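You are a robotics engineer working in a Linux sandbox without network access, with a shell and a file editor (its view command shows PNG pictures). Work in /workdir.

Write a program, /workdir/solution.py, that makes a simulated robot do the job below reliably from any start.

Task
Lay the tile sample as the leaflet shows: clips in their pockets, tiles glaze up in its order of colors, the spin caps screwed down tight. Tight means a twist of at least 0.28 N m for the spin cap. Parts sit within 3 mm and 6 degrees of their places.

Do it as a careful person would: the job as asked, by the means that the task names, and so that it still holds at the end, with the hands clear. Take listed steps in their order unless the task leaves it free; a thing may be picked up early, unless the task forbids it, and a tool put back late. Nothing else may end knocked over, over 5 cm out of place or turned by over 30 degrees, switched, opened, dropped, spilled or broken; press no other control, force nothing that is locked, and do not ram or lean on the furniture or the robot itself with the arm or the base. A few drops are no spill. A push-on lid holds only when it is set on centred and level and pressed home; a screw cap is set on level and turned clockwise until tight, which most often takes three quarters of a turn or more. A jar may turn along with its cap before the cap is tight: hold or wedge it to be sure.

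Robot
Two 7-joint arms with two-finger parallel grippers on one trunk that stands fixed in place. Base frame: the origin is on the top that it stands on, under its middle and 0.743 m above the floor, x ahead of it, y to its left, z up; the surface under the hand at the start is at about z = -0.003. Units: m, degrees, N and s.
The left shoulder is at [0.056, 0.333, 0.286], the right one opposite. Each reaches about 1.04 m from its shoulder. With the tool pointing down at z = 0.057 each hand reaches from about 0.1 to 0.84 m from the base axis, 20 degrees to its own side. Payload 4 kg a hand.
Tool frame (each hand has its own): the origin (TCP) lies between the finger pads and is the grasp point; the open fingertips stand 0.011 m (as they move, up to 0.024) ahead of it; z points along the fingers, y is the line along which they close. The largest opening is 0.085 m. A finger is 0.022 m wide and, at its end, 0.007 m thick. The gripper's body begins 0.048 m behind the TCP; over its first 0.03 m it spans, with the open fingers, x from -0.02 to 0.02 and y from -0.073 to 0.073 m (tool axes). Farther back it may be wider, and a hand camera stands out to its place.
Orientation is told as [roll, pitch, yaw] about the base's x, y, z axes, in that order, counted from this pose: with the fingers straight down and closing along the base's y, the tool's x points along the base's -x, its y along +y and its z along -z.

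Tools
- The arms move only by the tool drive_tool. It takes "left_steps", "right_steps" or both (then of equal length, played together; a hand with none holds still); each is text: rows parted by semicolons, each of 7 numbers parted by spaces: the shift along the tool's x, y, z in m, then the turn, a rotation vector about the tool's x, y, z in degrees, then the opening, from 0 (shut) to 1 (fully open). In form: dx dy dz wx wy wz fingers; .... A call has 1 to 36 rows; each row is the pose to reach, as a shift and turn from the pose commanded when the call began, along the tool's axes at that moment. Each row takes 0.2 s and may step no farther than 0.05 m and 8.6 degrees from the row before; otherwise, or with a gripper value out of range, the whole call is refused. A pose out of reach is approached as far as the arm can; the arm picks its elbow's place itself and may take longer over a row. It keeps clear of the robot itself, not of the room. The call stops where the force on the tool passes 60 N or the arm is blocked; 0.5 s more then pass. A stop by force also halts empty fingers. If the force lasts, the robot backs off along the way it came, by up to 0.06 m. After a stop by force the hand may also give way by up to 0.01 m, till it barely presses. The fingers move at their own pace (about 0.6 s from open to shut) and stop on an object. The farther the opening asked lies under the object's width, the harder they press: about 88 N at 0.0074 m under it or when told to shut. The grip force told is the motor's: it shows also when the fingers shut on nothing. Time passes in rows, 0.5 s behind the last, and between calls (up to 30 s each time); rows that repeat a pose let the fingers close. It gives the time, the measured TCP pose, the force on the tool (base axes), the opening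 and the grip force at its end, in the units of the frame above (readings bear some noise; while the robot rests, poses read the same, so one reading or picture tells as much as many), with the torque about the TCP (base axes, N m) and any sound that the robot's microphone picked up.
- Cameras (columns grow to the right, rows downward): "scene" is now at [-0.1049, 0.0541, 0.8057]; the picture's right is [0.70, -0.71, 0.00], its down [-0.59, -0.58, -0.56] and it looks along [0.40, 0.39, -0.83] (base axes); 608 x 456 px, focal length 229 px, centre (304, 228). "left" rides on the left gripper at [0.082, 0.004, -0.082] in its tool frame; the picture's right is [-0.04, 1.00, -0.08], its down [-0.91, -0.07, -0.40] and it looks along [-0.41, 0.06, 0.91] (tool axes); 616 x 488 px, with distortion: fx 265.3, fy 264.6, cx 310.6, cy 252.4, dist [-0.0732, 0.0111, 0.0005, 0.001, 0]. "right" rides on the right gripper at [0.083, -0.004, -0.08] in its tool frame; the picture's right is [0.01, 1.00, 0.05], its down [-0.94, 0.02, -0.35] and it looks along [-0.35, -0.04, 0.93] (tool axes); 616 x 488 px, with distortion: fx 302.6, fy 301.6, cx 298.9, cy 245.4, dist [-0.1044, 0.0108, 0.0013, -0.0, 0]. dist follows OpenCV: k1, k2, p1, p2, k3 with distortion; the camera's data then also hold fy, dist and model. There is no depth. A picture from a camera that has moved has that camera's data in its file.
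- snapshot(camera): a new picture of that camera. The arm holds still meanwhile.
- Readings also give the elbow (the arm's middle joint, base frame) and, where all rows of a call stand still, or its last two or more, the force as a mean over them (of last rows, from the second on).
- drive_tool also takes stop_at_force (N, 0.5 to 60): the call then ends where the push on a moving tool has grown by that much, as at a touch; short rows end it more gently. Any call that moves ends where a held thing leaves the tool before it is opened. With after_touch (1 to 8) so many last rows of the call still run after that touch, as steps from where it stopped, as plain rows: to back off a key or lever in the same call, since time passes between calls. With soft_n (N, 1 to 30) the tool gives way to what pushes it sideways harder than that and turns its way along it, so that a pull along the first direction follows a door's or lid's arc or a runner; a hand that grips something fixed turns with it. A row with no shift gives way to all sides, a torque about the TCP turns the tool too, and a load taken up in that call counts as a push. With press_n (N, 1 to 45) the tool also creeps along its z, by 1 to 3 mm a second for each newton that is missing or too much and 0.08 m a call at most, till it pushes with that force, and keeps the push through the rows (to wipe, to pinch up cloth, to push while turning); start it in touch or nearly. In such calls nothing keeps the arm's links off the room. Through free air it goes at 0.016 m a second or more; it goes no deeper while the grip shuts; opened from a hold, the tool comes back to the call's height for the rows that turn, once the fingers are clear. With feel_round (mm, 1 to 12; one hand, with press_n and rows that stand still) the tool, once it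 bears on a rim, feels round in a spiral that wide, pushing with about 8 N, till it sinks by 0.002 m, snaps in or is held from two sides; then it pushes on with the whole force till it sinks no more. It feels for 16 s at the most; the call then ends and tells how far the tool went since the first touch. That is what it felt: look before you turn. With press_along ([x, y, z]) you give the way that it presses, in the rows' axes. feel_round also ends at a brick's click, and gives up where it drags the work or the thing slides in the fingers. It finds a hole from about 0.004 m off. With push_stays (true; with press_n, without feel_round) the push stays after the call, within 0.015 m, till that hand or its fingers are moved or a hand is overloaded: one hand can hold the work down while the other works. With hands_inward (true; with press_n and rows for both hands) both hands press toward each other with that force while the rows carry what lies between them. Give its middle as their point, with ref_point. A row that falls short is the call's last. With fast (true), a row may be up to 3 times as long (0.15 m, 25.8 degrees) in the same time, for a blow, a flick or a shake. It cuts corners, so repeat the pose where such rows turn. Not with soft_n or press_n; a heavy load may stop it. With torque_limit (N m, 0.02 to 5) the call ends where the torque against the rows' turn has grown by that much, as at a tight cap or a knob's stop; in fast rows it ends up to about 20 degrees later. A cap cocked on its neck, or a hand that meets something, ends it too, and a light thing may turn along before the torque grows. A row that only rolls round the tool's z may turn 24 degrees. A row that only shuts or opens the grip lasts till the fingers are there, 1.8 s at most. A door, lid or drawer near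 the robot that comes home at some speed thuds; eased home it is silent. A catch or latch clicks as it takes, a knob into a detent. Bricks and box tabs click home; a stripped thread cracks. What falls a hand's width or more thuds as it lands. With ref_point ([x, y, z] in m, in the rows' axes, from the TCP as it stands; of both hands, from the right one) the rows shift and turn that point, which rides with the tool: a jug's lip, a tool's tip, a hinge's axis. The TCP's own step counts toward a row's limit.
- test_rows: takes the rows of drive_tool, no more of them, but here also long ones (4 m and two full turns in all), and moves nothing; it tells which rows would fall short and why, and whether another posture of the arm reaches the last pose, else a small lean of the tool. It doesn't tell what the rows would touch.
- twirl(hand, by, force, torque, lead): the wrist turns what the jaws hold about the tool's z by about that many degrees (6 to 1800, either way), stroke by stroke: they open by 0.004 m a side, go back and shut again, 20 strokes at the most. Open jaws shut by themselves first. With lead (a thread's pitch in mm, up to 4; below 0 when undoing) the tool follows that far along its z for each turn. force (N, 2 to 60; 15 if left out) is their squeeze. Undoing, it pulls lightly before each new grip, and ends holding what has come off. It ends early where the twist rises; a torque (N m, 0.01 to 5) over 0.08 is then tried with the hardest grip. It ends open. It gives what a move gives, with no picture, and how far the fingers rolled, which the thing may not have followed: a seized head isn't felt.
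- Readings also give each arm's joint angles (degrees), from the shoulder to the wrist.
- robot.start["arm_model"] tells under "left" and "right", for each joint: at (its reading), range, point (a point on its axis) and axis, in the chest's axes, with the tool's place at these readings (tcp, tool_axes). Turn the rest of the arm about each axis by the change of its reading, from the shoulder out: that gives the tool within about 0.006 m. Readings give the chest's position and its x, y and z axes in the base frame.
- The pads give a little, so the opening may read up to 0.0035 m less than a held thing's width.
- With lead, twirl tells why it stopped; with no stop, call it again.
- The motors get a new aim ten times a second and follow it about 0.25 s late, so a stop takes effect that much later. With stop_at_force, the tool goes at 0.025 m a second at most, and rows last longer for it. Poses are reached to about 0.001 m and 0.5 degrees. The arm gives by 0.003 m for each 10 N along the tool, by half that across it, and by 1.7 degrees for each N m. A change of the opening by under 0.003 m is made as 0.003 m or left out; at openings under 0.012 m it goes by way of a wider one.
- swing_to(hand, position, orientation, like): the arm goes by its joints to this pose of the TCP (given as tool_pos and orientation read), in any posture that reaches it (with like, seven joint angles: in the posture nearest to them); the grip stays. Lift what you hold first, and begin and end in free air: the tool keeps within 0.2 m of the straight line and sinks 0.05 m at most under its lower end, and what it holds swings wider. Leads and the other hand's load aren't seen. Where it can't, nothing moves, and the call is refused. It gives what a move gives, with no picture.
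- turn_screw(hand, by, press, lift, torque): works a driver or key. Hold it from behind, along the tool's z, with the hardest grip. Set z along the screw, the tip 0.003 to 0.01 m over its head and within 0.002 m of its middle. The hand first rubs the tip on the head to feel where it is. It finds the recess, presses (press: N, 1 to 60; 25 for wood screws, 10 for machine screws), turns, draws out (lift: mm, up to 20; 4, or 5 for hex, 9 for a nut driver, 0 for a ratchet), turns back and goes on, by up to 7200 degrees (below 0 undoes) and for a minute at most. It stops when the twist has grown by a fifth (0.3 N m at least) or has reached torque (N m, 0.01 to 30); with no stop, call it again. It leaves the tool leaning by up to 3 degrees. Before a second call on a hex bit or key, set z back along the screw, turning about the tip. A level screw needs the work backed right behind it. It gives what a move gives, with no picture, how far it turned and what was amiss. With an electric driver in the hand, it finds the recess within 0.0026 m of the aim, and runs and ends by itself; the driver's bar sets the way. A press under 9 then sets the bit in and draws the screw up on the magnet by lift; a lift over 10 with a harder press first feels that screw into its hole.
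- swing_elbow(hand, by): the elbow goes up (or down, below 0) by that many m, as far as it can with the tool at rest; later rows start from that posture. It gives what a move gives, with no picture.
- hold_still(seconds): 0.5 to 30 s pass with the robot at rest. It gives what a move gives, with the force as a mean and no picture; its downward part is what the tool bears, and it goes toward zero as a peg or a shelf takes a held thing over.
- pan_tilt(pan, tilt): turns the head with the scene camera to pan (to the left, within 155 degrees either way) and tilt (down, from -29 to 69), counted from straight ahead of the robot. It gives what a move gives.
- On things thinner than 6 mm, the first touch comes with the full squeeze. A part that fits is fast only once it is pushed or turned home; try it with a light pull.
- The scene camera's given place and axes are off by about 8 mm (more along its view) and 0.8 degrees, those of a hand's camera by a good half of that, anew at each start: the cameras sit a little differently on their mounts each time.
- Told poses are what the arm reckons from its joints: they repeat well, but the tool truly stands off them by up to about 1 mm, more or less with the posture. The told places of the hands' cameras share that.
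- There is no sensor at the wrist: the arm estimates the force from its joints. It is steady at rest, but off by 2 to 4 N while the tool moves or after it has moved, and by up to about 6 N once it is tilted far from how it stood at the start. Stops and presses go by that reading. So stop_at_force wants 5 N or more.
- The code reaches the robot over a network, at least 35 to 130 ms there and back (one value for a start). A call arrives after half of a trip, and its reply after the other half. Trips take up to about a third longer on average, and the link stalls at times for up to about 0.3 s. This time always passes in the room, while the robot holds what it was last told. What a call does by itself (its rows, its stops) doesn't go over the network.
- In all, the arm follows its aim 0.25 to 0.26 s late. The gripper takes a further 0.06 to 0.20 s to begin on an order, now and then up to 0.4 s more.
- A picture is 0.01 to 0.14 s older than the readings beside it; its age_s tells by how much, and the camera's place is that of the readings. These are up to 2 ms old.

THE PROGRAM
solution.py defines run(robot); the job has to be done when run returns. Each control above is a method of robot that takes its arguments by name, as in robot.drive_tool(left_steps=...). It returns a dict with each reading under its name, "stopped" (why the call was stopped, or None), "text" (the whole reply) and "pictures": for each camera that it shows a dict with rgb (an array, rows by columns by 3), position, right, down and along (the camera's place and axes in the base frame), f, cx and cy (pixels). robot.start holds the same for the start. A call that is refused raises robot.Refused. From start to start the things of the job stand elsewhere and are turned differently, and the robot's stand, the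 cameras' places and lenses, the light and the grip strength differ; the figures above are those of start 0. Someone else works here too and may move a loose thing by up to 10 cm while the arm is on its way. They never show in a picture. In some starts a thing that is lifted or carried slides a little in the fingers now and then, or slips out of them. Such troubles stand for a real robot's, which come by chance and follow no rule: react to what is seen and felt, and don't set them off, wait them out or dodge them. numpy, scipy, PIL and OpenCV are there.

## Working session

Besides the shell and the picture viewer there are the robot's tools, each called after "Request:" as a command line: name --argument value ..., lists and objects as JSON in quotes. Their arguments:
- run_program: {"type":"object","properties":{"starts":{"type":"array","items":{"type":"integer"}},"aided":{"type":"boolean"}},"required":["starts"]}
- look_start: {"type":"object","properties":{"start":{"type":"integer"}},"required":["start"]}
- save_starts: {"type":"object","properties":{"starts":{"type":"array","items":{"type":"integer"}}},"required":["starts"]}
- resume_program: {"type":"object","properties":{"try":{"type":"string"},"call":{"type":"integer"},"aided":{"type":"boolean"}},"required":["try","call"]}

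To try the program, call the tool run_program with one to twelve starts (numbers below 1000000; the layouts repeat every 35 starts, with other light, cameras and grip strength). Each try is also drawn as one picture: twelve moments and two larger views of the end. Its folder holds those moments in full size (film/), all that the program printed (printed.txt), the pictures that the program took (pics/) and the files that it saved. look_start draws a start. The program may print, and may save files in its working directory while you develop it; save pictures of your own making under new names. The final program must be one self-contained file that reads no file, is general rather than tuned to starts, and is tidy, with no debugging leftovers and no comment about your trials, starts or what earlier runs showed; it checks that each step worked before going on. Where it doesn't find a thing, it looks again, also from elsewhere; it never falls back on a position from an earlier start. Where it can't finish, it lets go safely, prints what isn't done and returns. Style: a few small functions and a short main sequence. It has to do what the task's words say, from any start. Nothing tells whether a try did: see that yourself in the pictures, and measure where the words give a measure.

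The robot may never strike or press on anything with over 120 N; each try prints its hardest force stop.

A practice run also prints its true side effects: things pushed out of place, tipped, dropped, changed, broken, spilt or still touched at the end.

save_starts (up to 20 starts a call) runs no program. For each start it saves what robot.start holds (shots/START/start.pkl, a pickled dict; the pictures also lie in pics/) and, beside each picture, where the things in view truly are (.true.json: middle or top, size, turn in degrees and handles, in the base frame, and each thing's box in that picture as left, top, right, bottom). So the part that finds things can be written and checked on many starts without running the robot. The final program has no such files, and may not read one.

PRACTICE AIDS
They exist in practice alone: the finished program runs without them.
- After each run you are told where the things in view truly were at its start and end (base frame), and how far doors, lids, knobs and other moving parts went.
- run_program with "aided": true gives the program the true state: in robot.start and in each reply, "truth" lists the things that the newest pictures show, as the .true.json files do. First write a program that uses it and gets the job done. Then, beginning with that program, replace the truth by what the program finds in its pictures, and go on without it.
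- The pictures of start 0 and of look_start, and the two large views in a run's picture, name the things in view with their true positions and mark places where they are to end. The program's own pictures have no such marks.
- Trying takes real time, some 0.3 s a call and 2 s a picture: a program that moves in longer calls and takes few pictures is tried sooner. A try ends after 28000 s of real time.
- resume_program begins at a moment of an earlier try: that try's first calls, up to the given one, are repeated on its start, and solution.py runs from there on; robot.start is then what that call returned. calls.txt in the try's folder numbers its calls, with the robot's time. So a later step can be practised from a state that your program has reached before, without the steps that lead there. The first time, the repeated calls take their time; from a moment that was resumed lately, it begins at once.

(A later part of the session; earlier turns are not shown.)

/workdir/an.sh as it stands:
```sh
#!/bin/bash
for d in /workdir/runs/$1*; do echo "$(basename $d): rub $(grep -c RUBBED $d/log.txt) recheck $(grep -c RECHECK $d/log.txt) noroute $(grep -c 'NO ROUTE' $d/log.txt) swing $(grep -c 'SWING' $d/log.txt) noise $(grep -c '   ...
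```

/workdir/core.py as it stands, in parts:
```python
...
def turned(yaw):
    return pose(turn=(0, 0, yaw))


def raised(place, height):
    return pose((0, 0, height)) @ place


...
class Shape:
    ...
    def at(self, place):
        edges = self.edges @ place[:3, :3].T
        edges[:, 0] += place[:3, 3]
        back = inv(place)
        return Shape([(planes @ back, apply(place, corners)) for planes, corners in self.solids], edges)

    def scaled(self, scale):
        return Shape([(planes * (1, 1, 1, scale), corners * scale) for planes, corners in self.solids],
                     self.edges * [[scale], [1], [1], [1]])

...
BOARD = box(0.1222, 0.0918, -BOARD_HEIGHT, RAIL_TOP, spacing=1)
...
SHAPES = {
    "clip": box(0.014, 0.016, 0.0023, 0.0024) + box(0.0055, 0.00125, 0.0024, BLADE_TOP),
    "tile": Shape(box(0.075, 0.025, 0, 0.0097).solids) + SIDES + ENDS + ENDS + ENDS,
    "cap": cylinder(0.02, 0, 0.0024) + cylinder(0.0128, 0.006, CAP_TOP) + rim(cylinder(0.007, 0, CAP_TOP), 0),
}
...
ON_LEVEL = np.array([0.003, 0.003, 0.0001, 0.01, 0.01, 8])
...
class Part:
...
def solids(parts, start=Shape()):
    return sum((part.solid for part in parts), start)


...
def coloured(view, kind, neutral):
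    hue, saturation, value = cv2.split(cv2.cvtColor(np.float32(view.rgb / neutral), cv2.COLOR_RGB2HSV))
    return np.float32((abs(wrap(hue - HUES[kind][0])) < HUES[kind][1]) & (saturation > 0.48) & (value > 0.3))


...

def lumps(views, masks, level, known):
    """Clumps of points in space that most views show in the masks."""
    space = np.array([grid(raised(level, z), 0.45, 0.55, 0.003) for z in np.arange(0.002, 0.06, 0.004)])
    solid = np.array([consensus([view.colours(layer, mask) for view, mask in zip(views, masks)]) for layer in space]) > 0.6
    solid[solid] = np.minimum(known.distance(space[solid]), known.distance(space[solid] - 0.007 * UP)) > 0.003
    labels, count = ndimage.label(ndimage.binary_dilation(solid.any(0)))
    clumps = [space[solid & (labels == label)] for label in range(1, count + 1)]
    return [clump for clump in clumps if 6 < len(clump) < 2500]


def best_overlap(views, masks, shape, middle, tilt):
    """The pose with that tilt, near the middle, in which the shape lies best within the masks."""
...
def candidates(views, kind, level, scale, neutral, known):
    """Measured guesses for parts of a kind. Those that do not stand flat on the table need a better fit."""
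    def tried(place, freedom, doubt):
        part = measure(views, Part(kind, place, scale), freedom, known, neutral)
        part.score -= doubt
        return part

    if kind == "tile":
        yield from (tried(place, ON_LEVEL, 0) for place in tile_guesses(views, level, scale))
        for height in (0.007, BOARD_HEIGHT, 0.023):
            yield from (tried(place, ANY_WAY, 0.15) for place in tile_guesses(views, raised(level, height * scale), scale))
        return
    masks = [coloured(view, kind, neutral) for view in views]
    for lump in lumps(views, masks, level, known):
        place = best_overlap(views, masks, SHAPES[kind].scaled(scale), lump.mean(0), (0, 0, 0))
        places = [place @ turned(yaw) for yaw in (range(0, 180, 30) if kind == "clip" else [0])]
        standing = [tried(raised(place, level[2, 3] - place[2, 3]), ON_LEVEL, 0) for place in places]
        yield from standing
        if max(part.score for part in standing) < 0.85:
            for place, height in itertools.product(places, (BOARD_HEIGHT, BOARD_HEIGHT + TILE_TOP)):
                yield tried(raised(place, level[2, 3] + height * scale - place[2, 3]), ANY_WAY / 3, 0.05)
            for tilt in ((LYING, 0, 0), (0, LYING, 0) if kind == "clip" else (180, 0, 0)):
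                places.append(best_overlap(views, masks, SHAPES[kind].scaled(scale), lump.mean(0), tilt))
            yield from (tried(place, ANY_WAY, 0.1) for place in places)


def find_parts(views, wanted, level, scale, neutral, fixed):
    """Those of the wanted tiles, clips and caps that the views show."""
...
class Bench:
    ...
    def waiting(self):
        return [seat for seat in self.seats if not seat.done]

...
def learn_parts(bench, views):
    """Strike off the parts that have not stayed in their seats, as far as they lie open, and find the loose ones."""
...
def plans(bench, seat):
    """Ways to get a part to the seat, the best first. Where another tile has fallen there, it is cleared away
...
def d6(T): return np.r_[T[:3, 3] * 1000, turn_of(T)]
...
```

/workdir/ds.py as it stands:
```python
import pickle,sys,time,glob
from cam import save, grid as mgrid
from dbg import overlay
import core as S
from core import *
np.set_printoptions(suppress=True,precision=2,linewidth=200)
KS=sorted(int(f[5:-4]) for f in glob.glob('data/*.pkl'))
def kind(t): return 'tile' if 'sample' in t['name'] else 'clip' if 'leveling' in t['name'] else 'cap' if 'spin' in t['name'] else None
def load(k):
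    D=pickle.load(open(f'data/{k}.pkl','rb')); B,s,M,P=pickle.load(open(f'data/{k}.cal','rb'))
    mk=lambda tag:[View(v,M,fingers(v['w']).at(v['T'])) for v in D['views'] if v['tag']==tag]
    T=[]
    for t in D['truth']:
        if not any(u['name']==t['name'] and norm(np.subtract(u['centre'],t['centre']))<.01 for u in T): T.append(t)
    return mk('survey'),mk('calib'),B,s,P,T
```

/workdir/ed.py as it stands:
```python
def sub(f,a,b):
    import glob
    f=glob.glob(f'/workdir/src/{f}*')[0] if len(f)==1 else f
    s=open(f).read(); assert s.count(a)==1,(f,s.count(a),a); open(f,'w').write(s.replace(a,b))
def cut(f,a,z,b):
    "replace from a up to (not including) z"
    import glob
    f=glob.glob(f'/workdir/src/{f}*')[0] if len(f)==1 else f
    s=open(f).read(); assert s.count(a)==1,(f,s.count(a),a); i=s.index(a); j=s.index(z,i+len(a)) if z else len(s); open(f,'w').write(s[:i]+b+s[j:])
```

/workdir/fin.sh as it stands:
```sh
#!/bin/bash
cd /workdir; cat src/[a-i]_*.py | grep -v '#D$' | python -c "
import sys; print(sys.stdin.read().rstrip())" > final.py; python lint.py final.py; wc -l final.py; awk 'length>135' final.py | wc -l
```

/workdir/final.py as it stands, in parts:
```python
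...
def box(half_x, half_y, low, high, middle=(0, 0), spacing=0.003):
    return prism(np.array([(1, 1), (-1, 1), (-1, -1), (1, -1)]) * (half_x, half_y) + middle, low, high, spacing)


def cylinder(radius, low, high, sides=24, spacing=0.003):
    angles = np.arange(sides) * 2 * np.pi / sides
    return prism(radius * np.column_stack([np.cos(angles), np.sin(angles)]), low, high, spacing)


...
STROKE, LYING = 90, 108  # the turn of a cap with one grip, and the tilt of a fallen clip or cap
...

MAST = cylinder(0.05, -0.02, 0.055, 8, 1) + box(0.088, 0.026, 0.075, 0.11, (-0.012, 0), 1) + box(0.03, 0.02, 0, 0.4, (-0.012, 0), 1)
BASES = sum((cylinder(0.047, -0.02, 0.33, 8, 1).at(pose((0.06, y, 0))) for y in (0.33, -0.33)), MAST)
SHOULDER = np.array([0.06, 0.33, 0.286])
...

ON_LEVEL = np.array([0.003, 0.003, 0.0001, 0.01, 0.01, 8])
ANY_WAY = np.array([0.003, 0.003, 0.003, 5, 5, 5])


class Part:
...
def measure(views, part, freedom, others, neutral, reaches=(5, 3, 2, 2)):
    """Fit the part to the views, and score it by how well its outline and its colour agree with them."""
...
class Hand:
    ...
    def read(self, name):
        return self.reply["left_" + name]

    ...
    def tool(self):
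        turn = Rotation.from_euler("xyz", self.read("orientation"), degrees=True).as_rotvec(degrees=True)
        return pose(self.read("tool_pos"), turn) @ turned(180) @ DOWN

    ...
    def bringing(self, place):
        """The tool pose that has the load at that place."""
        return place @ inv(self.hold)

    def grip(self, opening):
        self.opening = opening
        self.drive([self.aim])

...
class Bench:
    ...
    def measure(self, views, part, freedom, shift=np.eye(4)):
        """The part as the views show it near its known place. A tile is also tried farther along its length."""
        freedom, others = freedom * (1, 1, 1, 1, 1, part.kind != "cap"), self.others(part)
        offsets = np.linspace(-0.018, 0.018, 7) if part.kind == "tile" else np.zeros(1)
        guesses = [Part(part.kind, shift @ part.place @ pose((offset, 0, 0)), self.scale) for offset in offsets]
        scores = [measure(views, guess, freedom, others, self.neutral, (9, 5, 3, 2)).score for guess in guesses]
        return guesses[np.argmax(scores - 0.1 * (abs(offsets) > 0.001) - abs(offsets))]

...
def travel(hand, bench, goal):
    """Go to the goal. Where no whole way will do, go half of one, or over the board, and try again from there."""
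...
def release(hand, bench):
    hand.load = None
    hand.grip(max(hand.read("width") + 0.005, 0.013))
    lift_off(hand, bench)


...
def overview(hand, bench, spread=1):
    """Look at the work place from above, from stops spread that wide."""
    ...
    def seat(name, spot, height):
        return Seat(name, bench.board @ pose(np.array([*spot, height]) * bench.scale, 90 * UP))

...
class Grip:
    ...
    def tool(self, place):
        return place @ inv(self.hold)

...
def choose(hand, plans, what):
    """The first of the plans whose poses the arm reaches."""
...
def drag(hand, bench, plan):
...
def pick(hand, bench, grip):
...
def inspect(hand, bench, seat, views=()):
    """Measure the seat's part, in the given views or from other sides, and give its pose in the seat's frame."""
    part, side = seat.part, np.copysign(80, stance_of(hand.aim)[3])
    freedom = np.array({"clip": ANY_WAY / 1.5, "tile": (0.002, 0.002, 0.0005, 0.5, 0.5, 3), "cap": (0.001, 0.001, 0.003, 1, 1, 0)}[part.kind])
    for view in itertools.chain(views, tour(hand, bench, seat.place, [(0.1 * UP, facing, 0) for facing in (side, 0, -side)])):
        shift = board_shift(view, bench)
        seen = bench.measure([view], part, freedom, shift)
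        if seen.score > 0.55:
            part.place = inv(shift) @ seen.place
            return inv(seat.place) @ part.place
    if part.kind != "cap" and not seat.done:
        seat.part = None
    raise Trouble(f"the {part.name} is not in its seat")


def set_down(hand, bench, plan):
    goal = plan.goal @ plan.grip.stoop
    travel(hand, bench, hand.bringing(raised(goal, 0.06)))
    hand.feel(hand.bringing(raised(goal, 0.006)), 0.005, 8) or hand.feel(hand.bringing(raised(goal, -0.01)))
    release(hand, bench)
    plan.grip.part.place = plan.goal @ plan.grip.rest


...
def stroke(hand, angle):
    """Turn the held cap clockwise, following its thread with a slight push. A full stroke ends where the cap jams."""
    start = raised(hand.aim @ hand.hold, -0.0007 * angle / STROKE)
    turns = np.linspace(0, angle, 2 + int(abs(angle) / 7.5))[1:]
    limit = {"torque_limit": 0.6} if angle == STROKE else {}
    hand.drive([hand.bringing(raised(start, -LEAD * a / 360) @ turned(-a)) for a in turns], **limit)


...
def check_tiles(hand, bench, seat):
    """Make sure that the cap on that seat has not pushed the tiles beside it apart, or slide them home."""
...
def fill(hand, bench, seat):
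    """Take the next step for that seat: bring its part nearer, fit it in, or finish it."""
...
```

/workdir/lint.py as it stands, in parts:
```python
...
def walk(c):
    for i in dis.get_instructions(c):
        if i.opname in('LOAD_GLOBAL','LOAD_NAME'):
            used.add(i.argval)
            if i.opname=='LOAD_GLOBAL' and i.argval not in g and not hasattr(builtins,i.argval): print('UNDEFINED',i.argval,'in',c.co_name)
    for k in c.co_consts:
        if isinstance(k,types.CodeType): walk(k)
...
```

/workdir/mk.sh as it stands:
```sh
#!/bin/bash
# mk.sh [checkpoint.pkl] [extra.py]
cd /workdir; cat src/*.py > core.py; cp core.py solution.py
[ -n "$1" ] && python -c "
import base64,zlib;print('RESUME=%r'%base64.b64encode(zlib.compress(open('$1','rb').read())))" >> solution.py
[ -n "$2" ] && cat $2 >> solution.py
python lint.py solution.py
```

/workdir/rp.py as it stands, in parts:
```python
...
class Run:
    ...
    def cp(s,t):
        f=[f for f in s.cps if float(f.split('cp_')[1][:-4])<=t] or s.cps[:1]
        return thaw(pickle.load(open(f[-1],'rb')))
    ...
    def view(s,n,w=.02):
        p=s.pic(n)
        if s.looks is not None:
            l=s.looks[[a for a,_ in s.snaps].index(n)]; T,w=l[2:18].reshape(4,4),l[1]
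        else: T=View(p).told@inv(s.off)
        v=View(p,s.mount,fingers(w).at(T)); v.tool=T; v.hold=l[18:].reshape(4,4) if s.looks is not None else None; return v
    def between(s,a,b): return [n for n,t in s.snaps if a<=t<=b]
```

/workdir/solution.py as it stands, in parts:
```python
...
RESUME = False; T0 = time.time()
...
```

```bash
cd /workdir && ./an.sh 053; grep -n "PLAN fetch cap" -B1 -A4 runs/053_start1003/log.txt | cut -c1-200 | head -30; tail -22 runs/053_start1003/log.txt | cut -c1-330
```

```text
053_start1000: rub 0 recheck 0 noroute 0 swing 0 noise 0 round 0 slid 1 | 0.69@1.0 0.83@1.4 0.48@0.9  maxtw 0.83 probes -0.1 -0.2 0.0 -0.1 -0.1 -0.1 -0.1 -0.2 
053_start1001: rub 0 recheck 0 noroute 0 swing 0 noise 0 round 0 slid 0 | 0.73@0.6 0.65@1.0 0.49@0.7  maxtw 0.73 probes -0.1 -0.2 -0.1 -0.0 -0.1 -0.2 -0.0 -0.2 
053_start1002: rub 0 recheck 0 noroute 0 swing 0 noise 0 round 0 slid 0 | 0.57@-0.1 0.5@0.5 0.62@0.6  maxtw 0.69 probes 0.2 0.4 0.1 0.3 0.1 0.3 0.0 -0.1 
053_start1003: rub 0 recheck 0 noroute 0 swing 0 noise 0 round 0 slid 1 | 0.42@0.7  maxtw 0.55 probes -0.2 -0.2 -0.0 -0.1 -0.1 0.1 -0.0 0.1 
053_start1004: rub 0 recheck 0 noroute 0 swing 0 noise 0 round 3 slid 0 | 0.6@0.5 0.45@0.5 0.69@1.3  maxtw 0.69 probes -0.2 -0.4 -0.4 -0.3 -0.1 -0.2 -0.2 -0.2 
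053_start1005: rub 0 recheck 0 noroute 0 swing 0 noise 0 round 1 slid 0 | 0.74@0.8 0.68@1.0 0.66@0.4  maxtw 0.74 probes -0.2 -0.1 0.0 -0.1 0.0 -0.1 -0.1 -0.1 
053_start1006: rub 0 recheck 0 noroute 0 swing 0 noise 0 round 0 slid 2 | 0.54@1.3 0.6@1.0 0.57@0.1  maxtw 0.71 probes -0.2 -0.2 -0.1 -0.3 -0.1 -0.1 -0.4 -0.2 
053_start1007: rub 0 recheck 0 noroute 1 swing 0 noise 0 round 0 slid 1 | 0.64@0.2 0.64@1.0 0.41@1.3  maxtw 0.64 probes 0.0 -0.1 -0.1 0.0 0.2 0.0 -0.1 -0.2 
88-  probe 0.1 [-0.0 -0.0 0.0]
89:PLAN fetch cap final 0.0 0.1 w 0.0278 pitch 0 [-50.3 552.0 32.8 5.7 0.0 0.0] [-32.4 424.8 58.1 -51.5 0.0 -0.0] 842.5 real 1048
90-  seen cap 0.96 [-0.5 0.4 0.0 0.0 -0.0 -0.0]
91-  seen cap 0.0 [0.0 -0.0 0.0 0.0 0.0 0.0]
92-TROUBLE the cap is not where it was 868.6
93-let go 0.0412 0.1 [-0.8, -1.6, -1.5] [412.4 -94.4 67.7] 868.6
94-parts ca 0.98 ca 0.50 [ 461.2 -140.6   15.3  121.2    3.8    4.7]
95:PLAN fetch cap final 0.0 0.1 w 0.0278 pitch 0 [-64.2 352.8 32.8 32.0 -0.0 -0.0] [-32.4 424.8 58.1 -51.5 0.0 -0.0] 965.8 real 1166
96-  seen cap 0.95 [-0.4 -0.1 0.0 0.0 0.0 0.0]
97-  seen cap 0.9 [-0.1 -0.1 0.0 0.0 0.0 0.0]
98-  gripped 0.028 0.0278 [0.2 -0.0 -0.0 0.0 0.3 -0.2] [0.7, -2.7, -0.1]
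99-  held 1.0 [0.1 -0.3 -0.4 0.1 0.2 0.0] 0.6 0.028 
--
129-  AFTER cap 0.96 [0.1 0.2 0.7 0.6 0.5 -90.0]
130:PLAN fetch cap STAGE 8.8 19.7 w 0.0408 pitch -50 [-47.4 570.9 27.8 -38.2 -3.9 -8.0] [-101.2 472.2 30.3 91.2 22.0 0.5] 1251.9 real 1529
131-  seen cap 0.35 [0.8 0.3 0.8 0.4 -0.5 -0.0]
132-TROUBLE the cap is not where it was 1287.8
133-let go 0.0544 0.0 [-0.7, -0.2, -0.4] [457.0 -125.4 95.0] 1287.8
134-parts
  turn 45 2.0 0.06 | 4 5 6 -4 4 34 0 7 8 1 14 2 7 [0.1, -3.6, 1.4] [-0.0 -0.5 0.3 -0.1 0.3 -45.0]
  turn 45 1.5 0.04 | 1 9 6 -7 -3 0 0 3 -2 7 1 3 12 [-1.6, -1.3, 3.0] [-0.6 -0.1 -0.4 0.1 0.2 -45.2]
  turn 19 1.0 0.3 | 3 6 16 6 24 44 [0.8, -4.8, -0.7] [-0.1 -0.4 -0.8 0.1 0.2 -18.3]
  turn 4 0.8 0.55 | -5 51 [-0.8, -5.6, -1.0] [-0.4 -0.3 -1.4 -0.0 0.1 -21.5]
  turn 8 0.7 0.42 | 1 26 51 [-1.2, -3.8, -2.8] [-0.7 -0.3 -1.5 -0.1 0.2 -28.7]
  AFTER cap 0.96 [0.1 0.2 0.7 0.6 0.5 -90.0]
PLAN fetch cap STAGE 8.8 19.7 w 0.0408 pitch -50 [-47.4 570.9 27.8 -38.2 -3.9 -8.0] [-101.2 472.2 30.3 91.2 22.0 0.5] 1251.9 real 1529
  seen cap 0.35 [0.8 0.3 0.8 0.4 -0.5 -0.0]
TROUBLE the cap is not where it was 1287.8
let go 0.0544 0.0 [-0.7, -0.2, -0.4] [457.0 -125.4 95.0] 1287.8
parts
  unreachable 0
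TROUBLE there is no way to fetch the part 1365.4
let go 0.0852 0.1 [0.7, -1.0, -2.1] [368.9 56.2 403.9] 1365.4
parts
  unreachable 0
TROUBLE there is no way to fetch the part 1443.9
let go 0.0852 0.1 [-2.8, -2.2, -0.2] [368.9 56.0 404.2] 1443.9
parts
  unreachable 0
TROUBLE there is no way to fetch the part 1526.2
let go 0.0852 0.0 [-0.7, -1.2, -0.4] [369.1 56.4 403.9] 1526.2
```

View /workdir/runs/053_start1003/film.png

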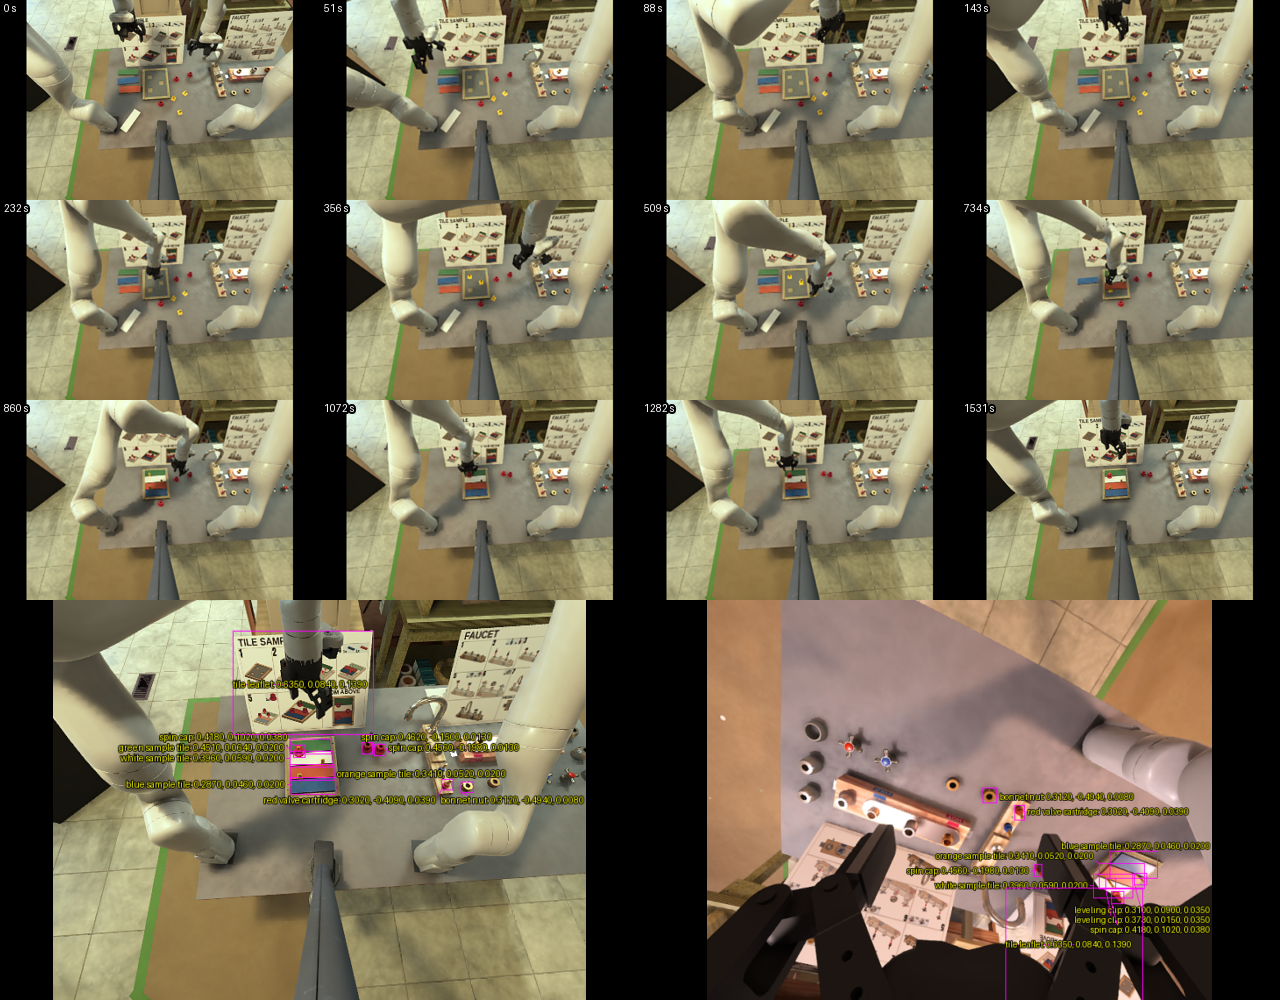

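```bash
cd /workdir && cat > e16.py <<'EOF'
from ed import *
sub('e','''    clumps = [space[solid & (labels == label)] for label in range(1, count + 1)]
    return [clump for clump in clumps if 6 < len(clump) < 2500]
''','''    clumps = [space[solid & (labels == label)] for label in range(1, count + 1)]
    return [piece for clump in clumps for piece in pieces(clump) if 6 < len(piece) < 2500]
''')
sub('e','''def lumps(views''','''def pieces(clump):
    """The clump whole and, where it is long enough to be two or three parts side by side, cut into as many."""
    flat = clump[:, :2] - clump[:, :2].mean(0)
    along = flat @ np.linalg.eigh(flat.T @ flat)[1][:, -1]
    for count in range(1, min(int(np.ptp(along) / 0.048) + 2, 4)):
        yield from np.array_split(clump[along.argsort()], count)


def lumps(views''')
EOF
python e16.py; ./mk.sh; cat > t60.py <<'EOF'
from rp import *
r=Run('053_start1003')
for a,z in ((869,965),(1288,1365),(1366,1443),(1444,1526)):
    h,b=r.cp(a); V=[r.view(n) for n in r.between(a,z)]; t0=time.time()
    learn_parts(b,V)
    print(len(V),*[(p.name, round(p.score,2), d6(p.place).round()) for p in b.loose], round(time.time()-t0))
b.tried=[]
p=next(plans(b,b.waiting[0])); print(p.cost,p.final)
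EOF
python t60.py; ls data shots | head -20; head -30 t8.py
```

```text
12 ('cap', np.float64(0.98), array([214.,  12.,  -1.,  -0.,   0.,  43.])) ('cap', np.float64(0.92), array([ 457., -197.,   -1.,    0.,   -0.,   -4.])) ('cap', np.float64(0.9), array([ 463., -149.,   -1.,    0.,   -0.,   22.])) 23
12 ('cap', np.float64(0.94), array([ 457., -197.,   -1.,    0.,   -0.,    1.])) ('cap', np.float64(0.91), array([ 463., -149.,   -1.,   -0.,   -0.,    9.])) 36
12 ('cap', np.float64(0.93), array([ 457., -197.,   -1.,    0.,   -0.,    8.])) ('cap', np.float64(0.92), array([ 463., -149.,   -1.,    0.,    0.,   15.])) 27
12 ('cap', np.float64(0.93), array([ 458., -197.,   -1.,   -0.,   -0.,   35.])) ('cap', np.float64(0.91), array([ 464., -149.,   -1.,    0.,   -0.,    9.])) 31
0.5657920270577678 True
data:
0.cal
0.parts
0.pkl
1.cal
1.parts
1.pkl
11.cal
11.parts
11.pkl
16.cal
16.parts
16.pkl
19.cal
19.parts
19.pkl
21.cal
21.parts
21.pkl
24.cal
from ds import *
for k in [int(a) for a in sys.argv[1:]] or KS:
    V,C,B,s,P,T=load(k); L=raised(B,-BOARD_HEIGHT*s); t0=time.time()
    stand,cols=read_leaflet(V,P)
    t=[t for t in T if t['name']=='tile leaflet'][0]; c=apply(inv(pose(t['centre'],(0,0,t['yaw']))),stand.corners())
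    G=grid(L,.15,.3,.005); m=middle_value([v.colours(G) for v in V]); n=np.nanmedian(m[FRAME.scaled(s).at(B).distance(G)>.01],0)
    parts=find_parts(V,[c+' tile' for c in GLAZES]+['clip','cap']*3,L,s,n,stand); out=[]
    for p in parts:
        t=min((t for t in T if kind(t)==p.kind),key=lambda t:norm(p.place[:2,3]-t['centre'][:2]))
        out.append([norm(p.place[:2,3]-t['centre'][:2])*1e3,abs(p.place[2,3]-L[2,3])*1e3,abs(wrap(heading(p.place[:,0])-t['yaw'],180))*(p.kind!='cap'),tilt_of(p.place),-p.score])
    out=np.array(out); pickle.dump((stand,parts,n),open(f"data/{k}.parts","wb"))
    print(k,len(parts),'leaf',((abs(c).max(0))*2e3).round(0),"".join(c[0] for c in cols),*[out[[p.kind==kk for p in parts]].max(0).round(2) for kk in SHAPES],'%.0fs'%(time.time()-t0))
```

```bash
cd /workdir && python - <<'EOF'
from ed import *
sub('e','''for clump in clumps for piece in pieces(clump) if 6 < len(piece) < 2500]''','''for clump in clumps if 6 < len(clump) < 2500 for piece in pieces(clump)]''')
EOF
./mk.sh; python t60.py | cut -c1-150; cp -r src src_v39; grep -B14 -A3 "does not sink" runs/053_start1004/log.txt | cut -c1-170; grep -B6 -A3 feel_round runs/053_start1005/log.txt | cut -c1-170
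```

```text
12 ('cap', np.float64(0.98), array([214.,  12.,  -1.,  -0.,   0.,  43.])) ('cap', np.float64(0.92), array([ 457., -197.,   -1.,    0.,   -0.,   -4.]))
12 34
12 26
12 27
  held 0.96 [1.6 -0.3 -0.2 0.2 -2.5 -0.0] 1.7 0.0028 
  press {} [3.0 3.7 2.1 0.0 0.0 -0.2] [-1.6, -0.4, 7.1]
  press {} [-0.5 -0.3 -0.5 0.0 0.0 -0.2] [-1.9, -0.8, 7.4]
  AFTER clip 0.76 [-0.3 -0.6 -0.6 0.3 0.7 -0.2]
PLAN fetch clip final 8.9 10.4 w 0.0118 pitch 25 [-58.5 273.5 38.0 82.2 -24.8 3.4] [-45.9 466.5 57.8 20.6 -8.8 23.4] 310.8 real 521
  seen clip 0.84 [-0.3 0.4 0.0 -0.0 -0.0 -0.3]
  seen clip 0.84 [-0.1 0.0 0.0 0.0 -0.0 -0.3]
  gripped 0.0124 0.0118 [0.1 -0.1 -0.4 0.1 0.1 0.1] [-0.6, -0.3, 1.1]
  held 0.89 [2.0 -0.0 -1.0 0.0 -1.9 -0.1] 2.3 0.0124 
  held 0.89 [1.3 -0.2 -2.3 0.1 -0.3 -0.1] 2.7 0.0124 
  press {} [3.4 4.6 2.1 0.2 -0.1 -0.1] [0.1, 0.1, 7.2]
  press {} [-0.7 1.3 1.8 0.5 0.1 -0.0] [-0.4, -0.5, 9.6]
  press {'feel_round': 2} [-1.1 2.7 1.4 0.2 -0.1 -0.2] [-0.3, -0.5, 9.3]
  press {'feel_round': 4} [1.0 -0.5 1.4 0.0 0.0 0.1] [-0.5, -1.4, 8.9]
TROUBLE the clip does not sink into its pocket 407.4
let go 0.012 32.7 [-0.5, -1.4, 8.9] [267.6 52.0 51.5] 407.4
PLAN put down clip STAGE 0 1.5 w 0.012 pitch 25 [-79.2 582.4 38.2 -75.8 24.1 6.1] 411.9 real 590
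  still clip 0.77 [-0.1 -0.5 -0.1 0.1 0.2 0.2]
  seen clip 0.86 [-0.1 -0.0 0.0 -0.0 -0.0 -0.1]
  gripped 0.0027 0.0024 [-0.1 0.3 -0.0 -0.0 0.1 -0.3] [-1.4, 0.3, 1.1]
  held 0.89 [0.6 -0.1 0.6 0.0 -0.3 -0.0] 0.8 0.0027 
  held 0.86 [0.2 -0.1 0.4 0.0 -0.5 -0.0] 0.6 0.0027 
  press {} [3.6 3.7 2.1 -0.1 -0.1 0.1] [-0.1, 0.5, 7.1]
  press {} [-1.1 -0.1 2.1 -0.0 -0.3 -0.4] [-0.2, 0.5, 9.4]
  press {'feel_round': 2} [0.5 0.4 -0.3 -0.7 0.1 0.4] [4.9, -1.3, 7.6]
  AFTER clip 0.83 [0.8 0.6 -0.6 -0.3 0.4 -0.5]
PLAN fetch clip final 5.6 7.8 w 0.012 pitch 30 [-5.3 259.7 33.4 -3.4 1.8 29.9] [12.5 385.5 53.5 -11.2 5.9 29.4] 509.8 real 643
  seen clip 0.85 [-0.1 0.3 0.0 -0.0 -0.0 -0.1]Traceback (most recent call last):
  File "/workdir/t60.py", line 8, in <module>
    p=next(plans(b,b.waiting[0])); print(p.cost,p.final)
StopIteration
```

```bash
cd /workdir && python - <<'EOF'
from ed import *
sub('e','''for clump in clumps if 6 < len(clump) < 2500 for piece in pieces(clump)]''','''for clump in clumps for piece in pieces(clump) if 6 < len(piece) < 2500]''')
EOF
./mk.sh; cat > t61.py <<'EOF'
from rp import *
for d in sorted(glob.glob('runs/053*')+glob.glob('runs/045*')):
    r=Run(d[5:]); h,b=r.cp(0); V=[r.view(n) for n,t in r.snaps[:36:3]]
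    known=solids([p for p in b.parts if p.kind=='tile'], b.stand + BOARD.scaled(b.scale).at(raised(b.board, -0.007)))
    print(d[14:],round(b.scale,2),*[(k,[len(l) for l in lumps(V,[coloured(v,k,b.neutral) for v in V],b.table,known)]) for k in ('clip','cap')])
EOF
python t61.py; rm -rf src_v39; cp -r src src_v39
```

```text
103 1.01 ('clip', [63, 676, 8, 22, 785, 722]) ('cap', [1326, 663, 663, 536, 268, 268, 1215, 608, 607, 952, 71, 36, 35])
110 1.0 ('clip', [626, 716, 11, 667, 334, 333, 223, 222, 222, 102, 51, 51, 34, 34, 34, 586, 293, 293, 30, 14, 563, 254, 127, 127, 85, 85, 84]) ('cap', [517, 259, 258, 934, 1101, 551, 550, 1015, 80, 40, 40])
111 0.94 ('clip', [114, 559, 562, 572, 985, 493, 492]) ('cap', [1015, 508, 507, 729, 451, 226, 225, 794, 99, 50, 49])
116 0.93 ('clip', [308, 344, 316]) ('cap', [799, 342, 1428, 714, 714, 791, 664, 59, 30, 29])
129 0.95 ('clip', [757, 8, 61, 31, 30, 24, 358, 538, 471, 553, 277, 276, 33]) ('cap', [875, 964, 545, 273, 272, 875, 40, 10])
131 0.94 ('clip', [485, 537, 469, 274, 137, 137]) ('cap', [844, 402, 201, 201, 753, 713])
134 1.05 ('clip', [891, 214, 769, 678, 97, 241, 121, 120, 42, 21, 21, 328, 164, 164, 101]) ('cap', [523, 262, 261, 1069, 1109, 1113, 10, 13])
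137 0.93 ('clip', [17, 25, 13, 9, 16, 9, 581, 629, 1886, 1886, 1885, 115, 72, 590, 1009, 505, 504, 337, 336, 336]) ('cap', [1030, 515, 515, 357, 916, 770, 33, 17, 16])
1000 1.03 ('clip', [646, 600, 300, 300, 200, 200, 200, 712, 356, 356, 41, 957, 25, 16, 277, 139, 138, 93, 92, 92]) ('cap', [1208, 1319, 503, 252, 251, 969, 119, 60, 59])
1001 1.04 ('clip', [803, 738, 687]) ('cap', [1692, 1692, 1691, 1162, 1350, 461, 231, 230, 1274, 637, 637, 16])
1002 1.0 ('clip', [723, 719, 360, 359, 1777, 889, 888, 593, 592, 592, 98, 769, 26, 146, 44, 22, 22]) ('cap', [1055, 1119, 335, 168, 167, 913, 12])
1003 1.02 ('clip', [38, 1558, 779, 779, 520, 519, 519, 159, 80, 79, 53, 53, 53, 805, 747, 584, 292, 292, 9, 779, 18, 58, 88]) ('cap', [1126, 479, 240, 239, 1039, 1076, 64, 32, 32])
1004 0.95 ('clip', [843, 9, 396, 641, 35, 15, 591, 317, 159, 158, 1063, 532, 531, 9]) ('cap', [925, 973, 570, 285, 285, 906, 25])
1005 0.96 ('clip', [537, 728, 154, 699]) ('cap', [981, 586, 293, 293, 1022, 1017, 46, 23, 23, 9, 756, 378, 378])
1006 0.94 ('clip', [619, 665, 598, 384, 192, 192, 128, 128, 128, 31, 16, 15, 84, 16, 17, 156, 241, 121, 120, 81, 80, 80]) ('cap', [957, 572, 286, 286, 784, 746, 14])
1007 0.94 ('clip', [568, 586, 378, 189, 189, 237, 542]) ('cap', [2240, 2239, 1493, 1493, 1493, 565, 283, 282, 1067, 917, 1031, 46, 23, 23])
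```

```bash
cd /workdir && python - <<'EOF'
from ed import *
sub('e','''    return [piece for clump in clumps for piece in pieces(clump) if 6 < len(piece) < 2500]''','''    return [clump for clump in clumps if 6 < len(clump) < 4500]''')
cut('e','def pieces','def lumps','''def pieces(lump):
    """The halves and the thirds of a lump, where it is big enough to be so many parts side by side."""
    flat = lump[:, :2] - lump[:, :2].mean(0)
    along = flat @ np.linalg.eigh(flat.T @ flat)[1][:, -1]
    counts = [count for count in (2, 3) if np.ptp(along) > 0.024 * count and len(lump) > 300 * count]
    return [piece for count in counts for piece in np.array_split(lump[along.argsort()], count)]


''')
sub('e','''    if kind == "tile":
        yield from (tried(place, ON_LEVEL, 0)''','''    def upright(points):
        place = best_overlap(views, masks, SHAPES[kind].scaled(scale), points.mean(0), (0, 0, 0))
        return [place @ turned(yaw) for yaw in (range(0, 180, 30) if kind == "clip" else [0])]

    def on_table(places):
        return [tried(raised(place, level[2, 3] - place[2, 3]), ON_LEVEL, 0) for place in places]

    if kind == "tile":
        yield from (tried(place, ON_LEVEL, 0)''')
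cut('e','''        place = best_overlap(views, masks, SHAPES[kind].scaled(scale), lump.mean(0), (0, 0, 0))
''','''            for place, height in itertools''','''        places = upright(lump)
        standing = on_table(places)
        yield from standing
        if max(part.score for part in standing) < 0.85:
            for piece in pieces(lump):
                yield from on_table(upright(piece))
''')
EOF
./mk.sh; python t60.py | cut -c1-220; rm -rf src_v39; cp -r src src_v39; cat > t61.py <<'EOF'
from rp import *
for d in sorted(glob.glob('runs/053*'))[:4]+['runs/045_start137']:
    r=Run(d[5:]); h,b=r.cp(0); V=[r.view(n) for n,t in r.snaps[:36:3]]; t0=time.time()
    fixed=b.stand + BOARD.scaled(b.scale).at(raised(b.board, -0.007))
    P=find_parts(V,[s.name for s in b.seats]+['clip','cap'],b.table,b.scale,b.neutral,fixed)
    print(d[14:],*['%s %.2f'%(p.name[:2],p.score) for p in P],round(time.time()-t0))
EOF
python t61.py
```

```text
12 ('cap', np.float64(0.98), array([214.,  12.,  -1.,  -0.,   0.,  43.])) ('cap', np.float64(0.92), array([ 457., -197.,   -1.,    0.,   -0.,   -4.])) ('cap', np.float64(0.9), array([ 463., -149.,   -1.,    0.,   -0.,   
12 ('cap', np.float64(0.94), array([ 457., -197.,   -1.,    0.,   -0.,    1.])) ('cap', np.float64(0.92), array([ 463., -149.,   -1.,    0.,    0.,  -96.])) 27
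12 ('cap', np.float64(0.94), array([ 457., -197.,   -1.,   -0.,   -0.,    3.])) ('cap', np.float64(0.92), array([ 463., -149.,   -1.,    0.,    0.,   10.])) 21
12 ('cap', np.float64(0.93), array([ 458., -197.,   -1.,   -0.,   -0.,   35.])) ('cap', np.float64(0.92), array([ 464., -149.,   -1.,    0.,   -0.,   15.])) 24
0.5116412432960331 True
1000 or 1.00 wh 1.00 bl 1.00 gr 0.99 cl 0.82 cl 0.80 cl 0.78 ca 0.97 ca 0.96 ca 0.92 63
1001 or 1.00 wh 1.00 bl 1.00 gr 1.00 cl 0.76 cl 0.75 cl 0.74 ca 0.96 ca 0.96 ca 0.96 33
1002 or 1.00 wh 1.00 gr 1.00 bl 0.99 cl 0.83 cl 0.80 cl 0.77 ca 0.98 ca 0.95 ca 0.95 57
1003 or 1.00 bl 1.00 gr 1.00 wh 1.00 cl 0.83 cl 0.80 cl 0.75 ca 0.98 ca 0.97 ca 0.94 64
137 gr 1.00 bl 1.00 wh 1.00 or 1.00 cl 0.84 cl 0.81 cl 0.81 ca 0.98 ca 0.98 ca 0.94 74
```

```bash
cd /workdir && ./mk.sh && diff -rq src src_v39; grep -c "def pieces" solution.py; grep -c "^RESUME=" solution.py; ls runs | tail -3
```

```text
1
0
053_start1005
053_start1006
053_start1007
```

```bash
cd /workdir && ./fin.sh && awk 'length>128{print FILENAME":"FNR": "length}' final.py; awk 'length>135' final.py; grep -n "log(\|d6(\|checkpoint\|time\.\|open(\|pickle\|truth" final.py | grep -v "np.log"; python - <<'EOF'
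import ast
T=ast.parse(open('final.py').read())
fs=[(n.end_lineno-n.lineno+1,n.name) for n in ast.walk(T) if isinstance(n,ast.FunctionDef)]
print(len(fs),sorted(fs)[::-1][:8])
for f in ast.walk(T):
    if isinstance(f,ast.FunctionDef):
        st={n.id for n in ast.walk(f) if isinstance(n,ast.Name) and isinstance(n.ctx,ast.Store)}|{a.arg for a in f.args.args}
        ld={n.id for n in ast.walk(f) if isinstance(n,ast.Name) and isinstance(n.ctx,ast.Load)}
        if st-ld-{'_'}: print(f.name,st-ld-{'_'})
EOF
sed -n '/^def fill/,$p' final.py
```

```text
1622 final.py
1
final.py:182: 132
final.py:421: 132
final.py:913: 130
final.py:1086: 129
final.py:1250: 132
final.py:1344: 131
final.py:1372: 142
final.py:1408: 129
    freedom = np.array({"clip": ANY_WAY / 1.5, "tile": (0.002, 0.002, 0.0005, 0.5, 0.5, 3), "cap": (0.001, 0.001, 0.003, 1, 1, 0)}[part.kind])
184 [(32, 'candidates'), (30, 'plans'), (26, 'fill'), (23, 'read_leaflet'), (23, 'bed_tile'), (22, 'calibrate'), (20, 'survey'), (19, 'match_edges')]
def fill(hand, bench, seat):
    """Take the next step for that seat: bring its part nearer, fit it in, or finish it."""
    if seat.part:
        seat.done = {"clip": check_clip, "tile": bed_tile, "cap": tighten}[seat.part.kind](hand, bench, seat)
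        seat.part, bench.tried = (seat.part, []) if seat.done else (None, bench.tried)
        return
    plan = choose(hand, plans(bench, seat), "fetch")
    part = plan.grip.part
    bench.tried.append(plan.grip.tool(part.place))
    if plan.grip.width == 0:
        return drag(hand, bench, plan)
    pick(hand, bench, plan.grip)
    if not plan.final:
        set_down(hand, bench, plan)
        if plan.grip.turns_over:
            learn_parts(bench, list(overview(hand, bench)))
        return
    travel(hand, bench, hand.bringing(raised(plan.goal, 0.06)))
    {"clip": seat_clip, "tile": lay_tile, "cap": start_cap}[part.kind](hand, bench, plan.goal)
    seat.part, part.place, hand.load = part, seat.place, None
    if part.kind == "cap":
        part.place = raised(seat.place, (hand.tool @ hand.hold - seat.place)[2, 3])
        stroke(hand, STROKE)
    release(hand, bench)
    if part.kind == "cap":
        check_tiles(hand, bench, seat)


def let_go(hand, bench):
    """Put down whatever the hand still holds, on a free spot or else straight below, and lift the hand clear."""
    if hand.load and hand.read("width") > max(hand.opening + 0.004, 0.0015):
        grip = Grip(hand.load, hand.hold, hand.read("width"), 0)
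        with contextlib.suppress(Trouble):
            hand.drive([raised(hand.aim, max(bench.board[2, 3] + 0.06 - (hand.aim @ hand.hold)[2, 3], 0))], 0.01)
            return set_down(hand, bench, choose(hand, cheapest(plans_to_table(bench, grip)), "put down"))
        hand.feel(raised(hand.aim, bench.table[2, 3] - hand.aim[2, 3]), 0.004, 8)
    if hand.load or hand.aim[2, 3] < 0.15:
        release(hand, bench)


def work(hand, bench):
    """Fill the seats in their order."""
    for seat in bench.waiting:
        seat.part = next((part for part in bench.loose if better_slid(bench, part, seat)), seat.part)
        for _ in range(12):
            if not seat.done:
                fill(hand, bench, seat)
        if not seat.done:
            raise Trouble(f"the {seat.name} does not get into its seat")
    for seat in recheck(hand, bench):
        seat.done = False


def attempt(robot, hand, bench, spread):
    """Look over the work place, from stops spread that wide, and do what is still to be done."""
    let_go(hand, bench)
    if bench.seats:
        learn_parts(bench, list(overview(hand, bench, spread)))
    else:
        spot_board(robot, hand, bench)
        survey(hand, bench)
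    work(hand, bench)


def run(robot):
    hand, bench = Hand(robot), Bench()
    get_ready(robot, hand)
    for spread in (1, 1, 1.3, 0.7) * 7:
        try:
            attempt(robot, hand, bench, spread)
            break
        except (Trouble, robot.Refused) as trouble:
            print(f"Looking again, as {trouble}.")
    with contextlib.suppress(Trouble, robot.Refused):
        let_go(hand, bench)
        travel(hand, bench, lookout(bench.board[:3, 3] + 0.3 * UP, 0))
    undone = [seat.name for seat in bench.waiting] if bench.seats else ["all parts"]
    print("Not in place: " + ", ".join(undone) if undone else "The tile sample is laid and the caps are tight.")
```

```bash
cd /workdir && python - <<'EOF'
from ed import *
sub('i','''    freedom = np.array({"clip": ANY_WAY / 1.5, "tile": (0.002, 0.002, 0.0005, 0.5, 0.5, 3), "cap": (0.001, 0.001, 0.003, 1, 1, 0)}[part.kind])
''','')
sub('i','''bench.measure([view], part, freedom, shift)''','''bench.measure([view], part, np.array(IN_SEAT[part.kind]), shift)''')
sub('e','''ON_LEVEL = np.array''','''# how far a part may be off its supposed pose, along and about its axes
ON_LEVEL = np.array''')
sub('e','''0.003, 5, 5, 5])
''','''0.003, 5, 5, 5])
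IN_SEAT = {"clip": ANY_WAY / 1.5, "tile": (0.002, 0.002, 0.0005, 0.5, 0.5, 3), "cap": (0.001, 0.001, 0.003, 1, 1, 0)}
''')
cut('i','def fill(','def let_go','''def fit_in(hand, bench, seat, goal):
    """Bring the held part into its seat and let go of it."""
    part = hand.load
    travel(hand, bench, hand.bringing(raised(goal, 0.06)))
    {"clip": seat_clip, "tile": lay_tile, "cap": start_cap}[part.kind](hand, bench, goal)
    seat.part, part.place, hand.load = part, seat.place, None
    if part.kind != "cap":
        return release(hand, bench)
    part.place = raised(seat.place, (hand.tool @ hand.hold - seat.place)[2, 3])
    stroke(hand, STROKE)
    release(hand, bench)
    check_tiles(hand, bench, seat)


def fetch(hand, bench, seat):
    """Make the next move for an empty seat: bring its part nearer, or fit it in."""
    plan = choose(hand, plans(bench, seat), "fetch")
    bench.tried.append(plan.grip.tool(plan.grip.part.place))
    if plan.grip.width == 0:
        return drag(hand, bench, plan)
    pick(hand, bench, plan.grip)
    if plan.final:
        return fit_in(hand, bench, seat, plan.goal)
    set_down(hand, bench, plan)
    if plan.grip.turns_over:
        learn_parts(bench, list(overview(hand, bench)))


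def finish(hand, bench, seat):
    """Check, bed or tighten the part in the seat. One that does not sit right counts as loose again."""
    seat.done = {"clip": check_clip, "tile": bed_tile, "cap": tighten}[seat.part.kind](hand, bench, seat)
    if seat.done:
        bench.tried = []
    else:
        seat.part = None


''')
sub('i','''                fill(hand, bench, seat)
''','''                (finish if seat.part else fetch)(hand, bench, seat)
''')
sub('b','''MAST = cylinder(0.05, -0.02, 0.055, 8, 1) + box(0.088, 0.026, 0.075, 0.11, (-0.012, 0), 1) + box(0.03, 0.02, 0, 0.4, (-0.012, 0), 1)
''','''MAST = (cylinder(0.05, -0.02, 0.055, 8, 1) + box(0.088, 0.026, 0.075, 0.11, (-0.012, 0), 1)
        + box(0.03, 0.02, 0, 0.4, (-0.012, 0), 1))
''')
EOF
./mk.sh && ./fin.sh && cp final.py solution.py && cp -r src src_v40 && cp final.py final_v40.py && tail -5 solution.py
```

```text
1633 final.py
0
    with contextlib.suppress(Trouble, robot.Refused):
        let_go(hand, bench)
        travel(hand, bench, lookout(bench.board[:3, 3] + 0.3 * UP, 0))
    undone = [seat.name for seat in bench.waiting] if bench.seats else ["all parts"]
    print("Not in place: " + ", ".join(undone) if undone else "The tile sample is laid and the caps are tight.")
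```

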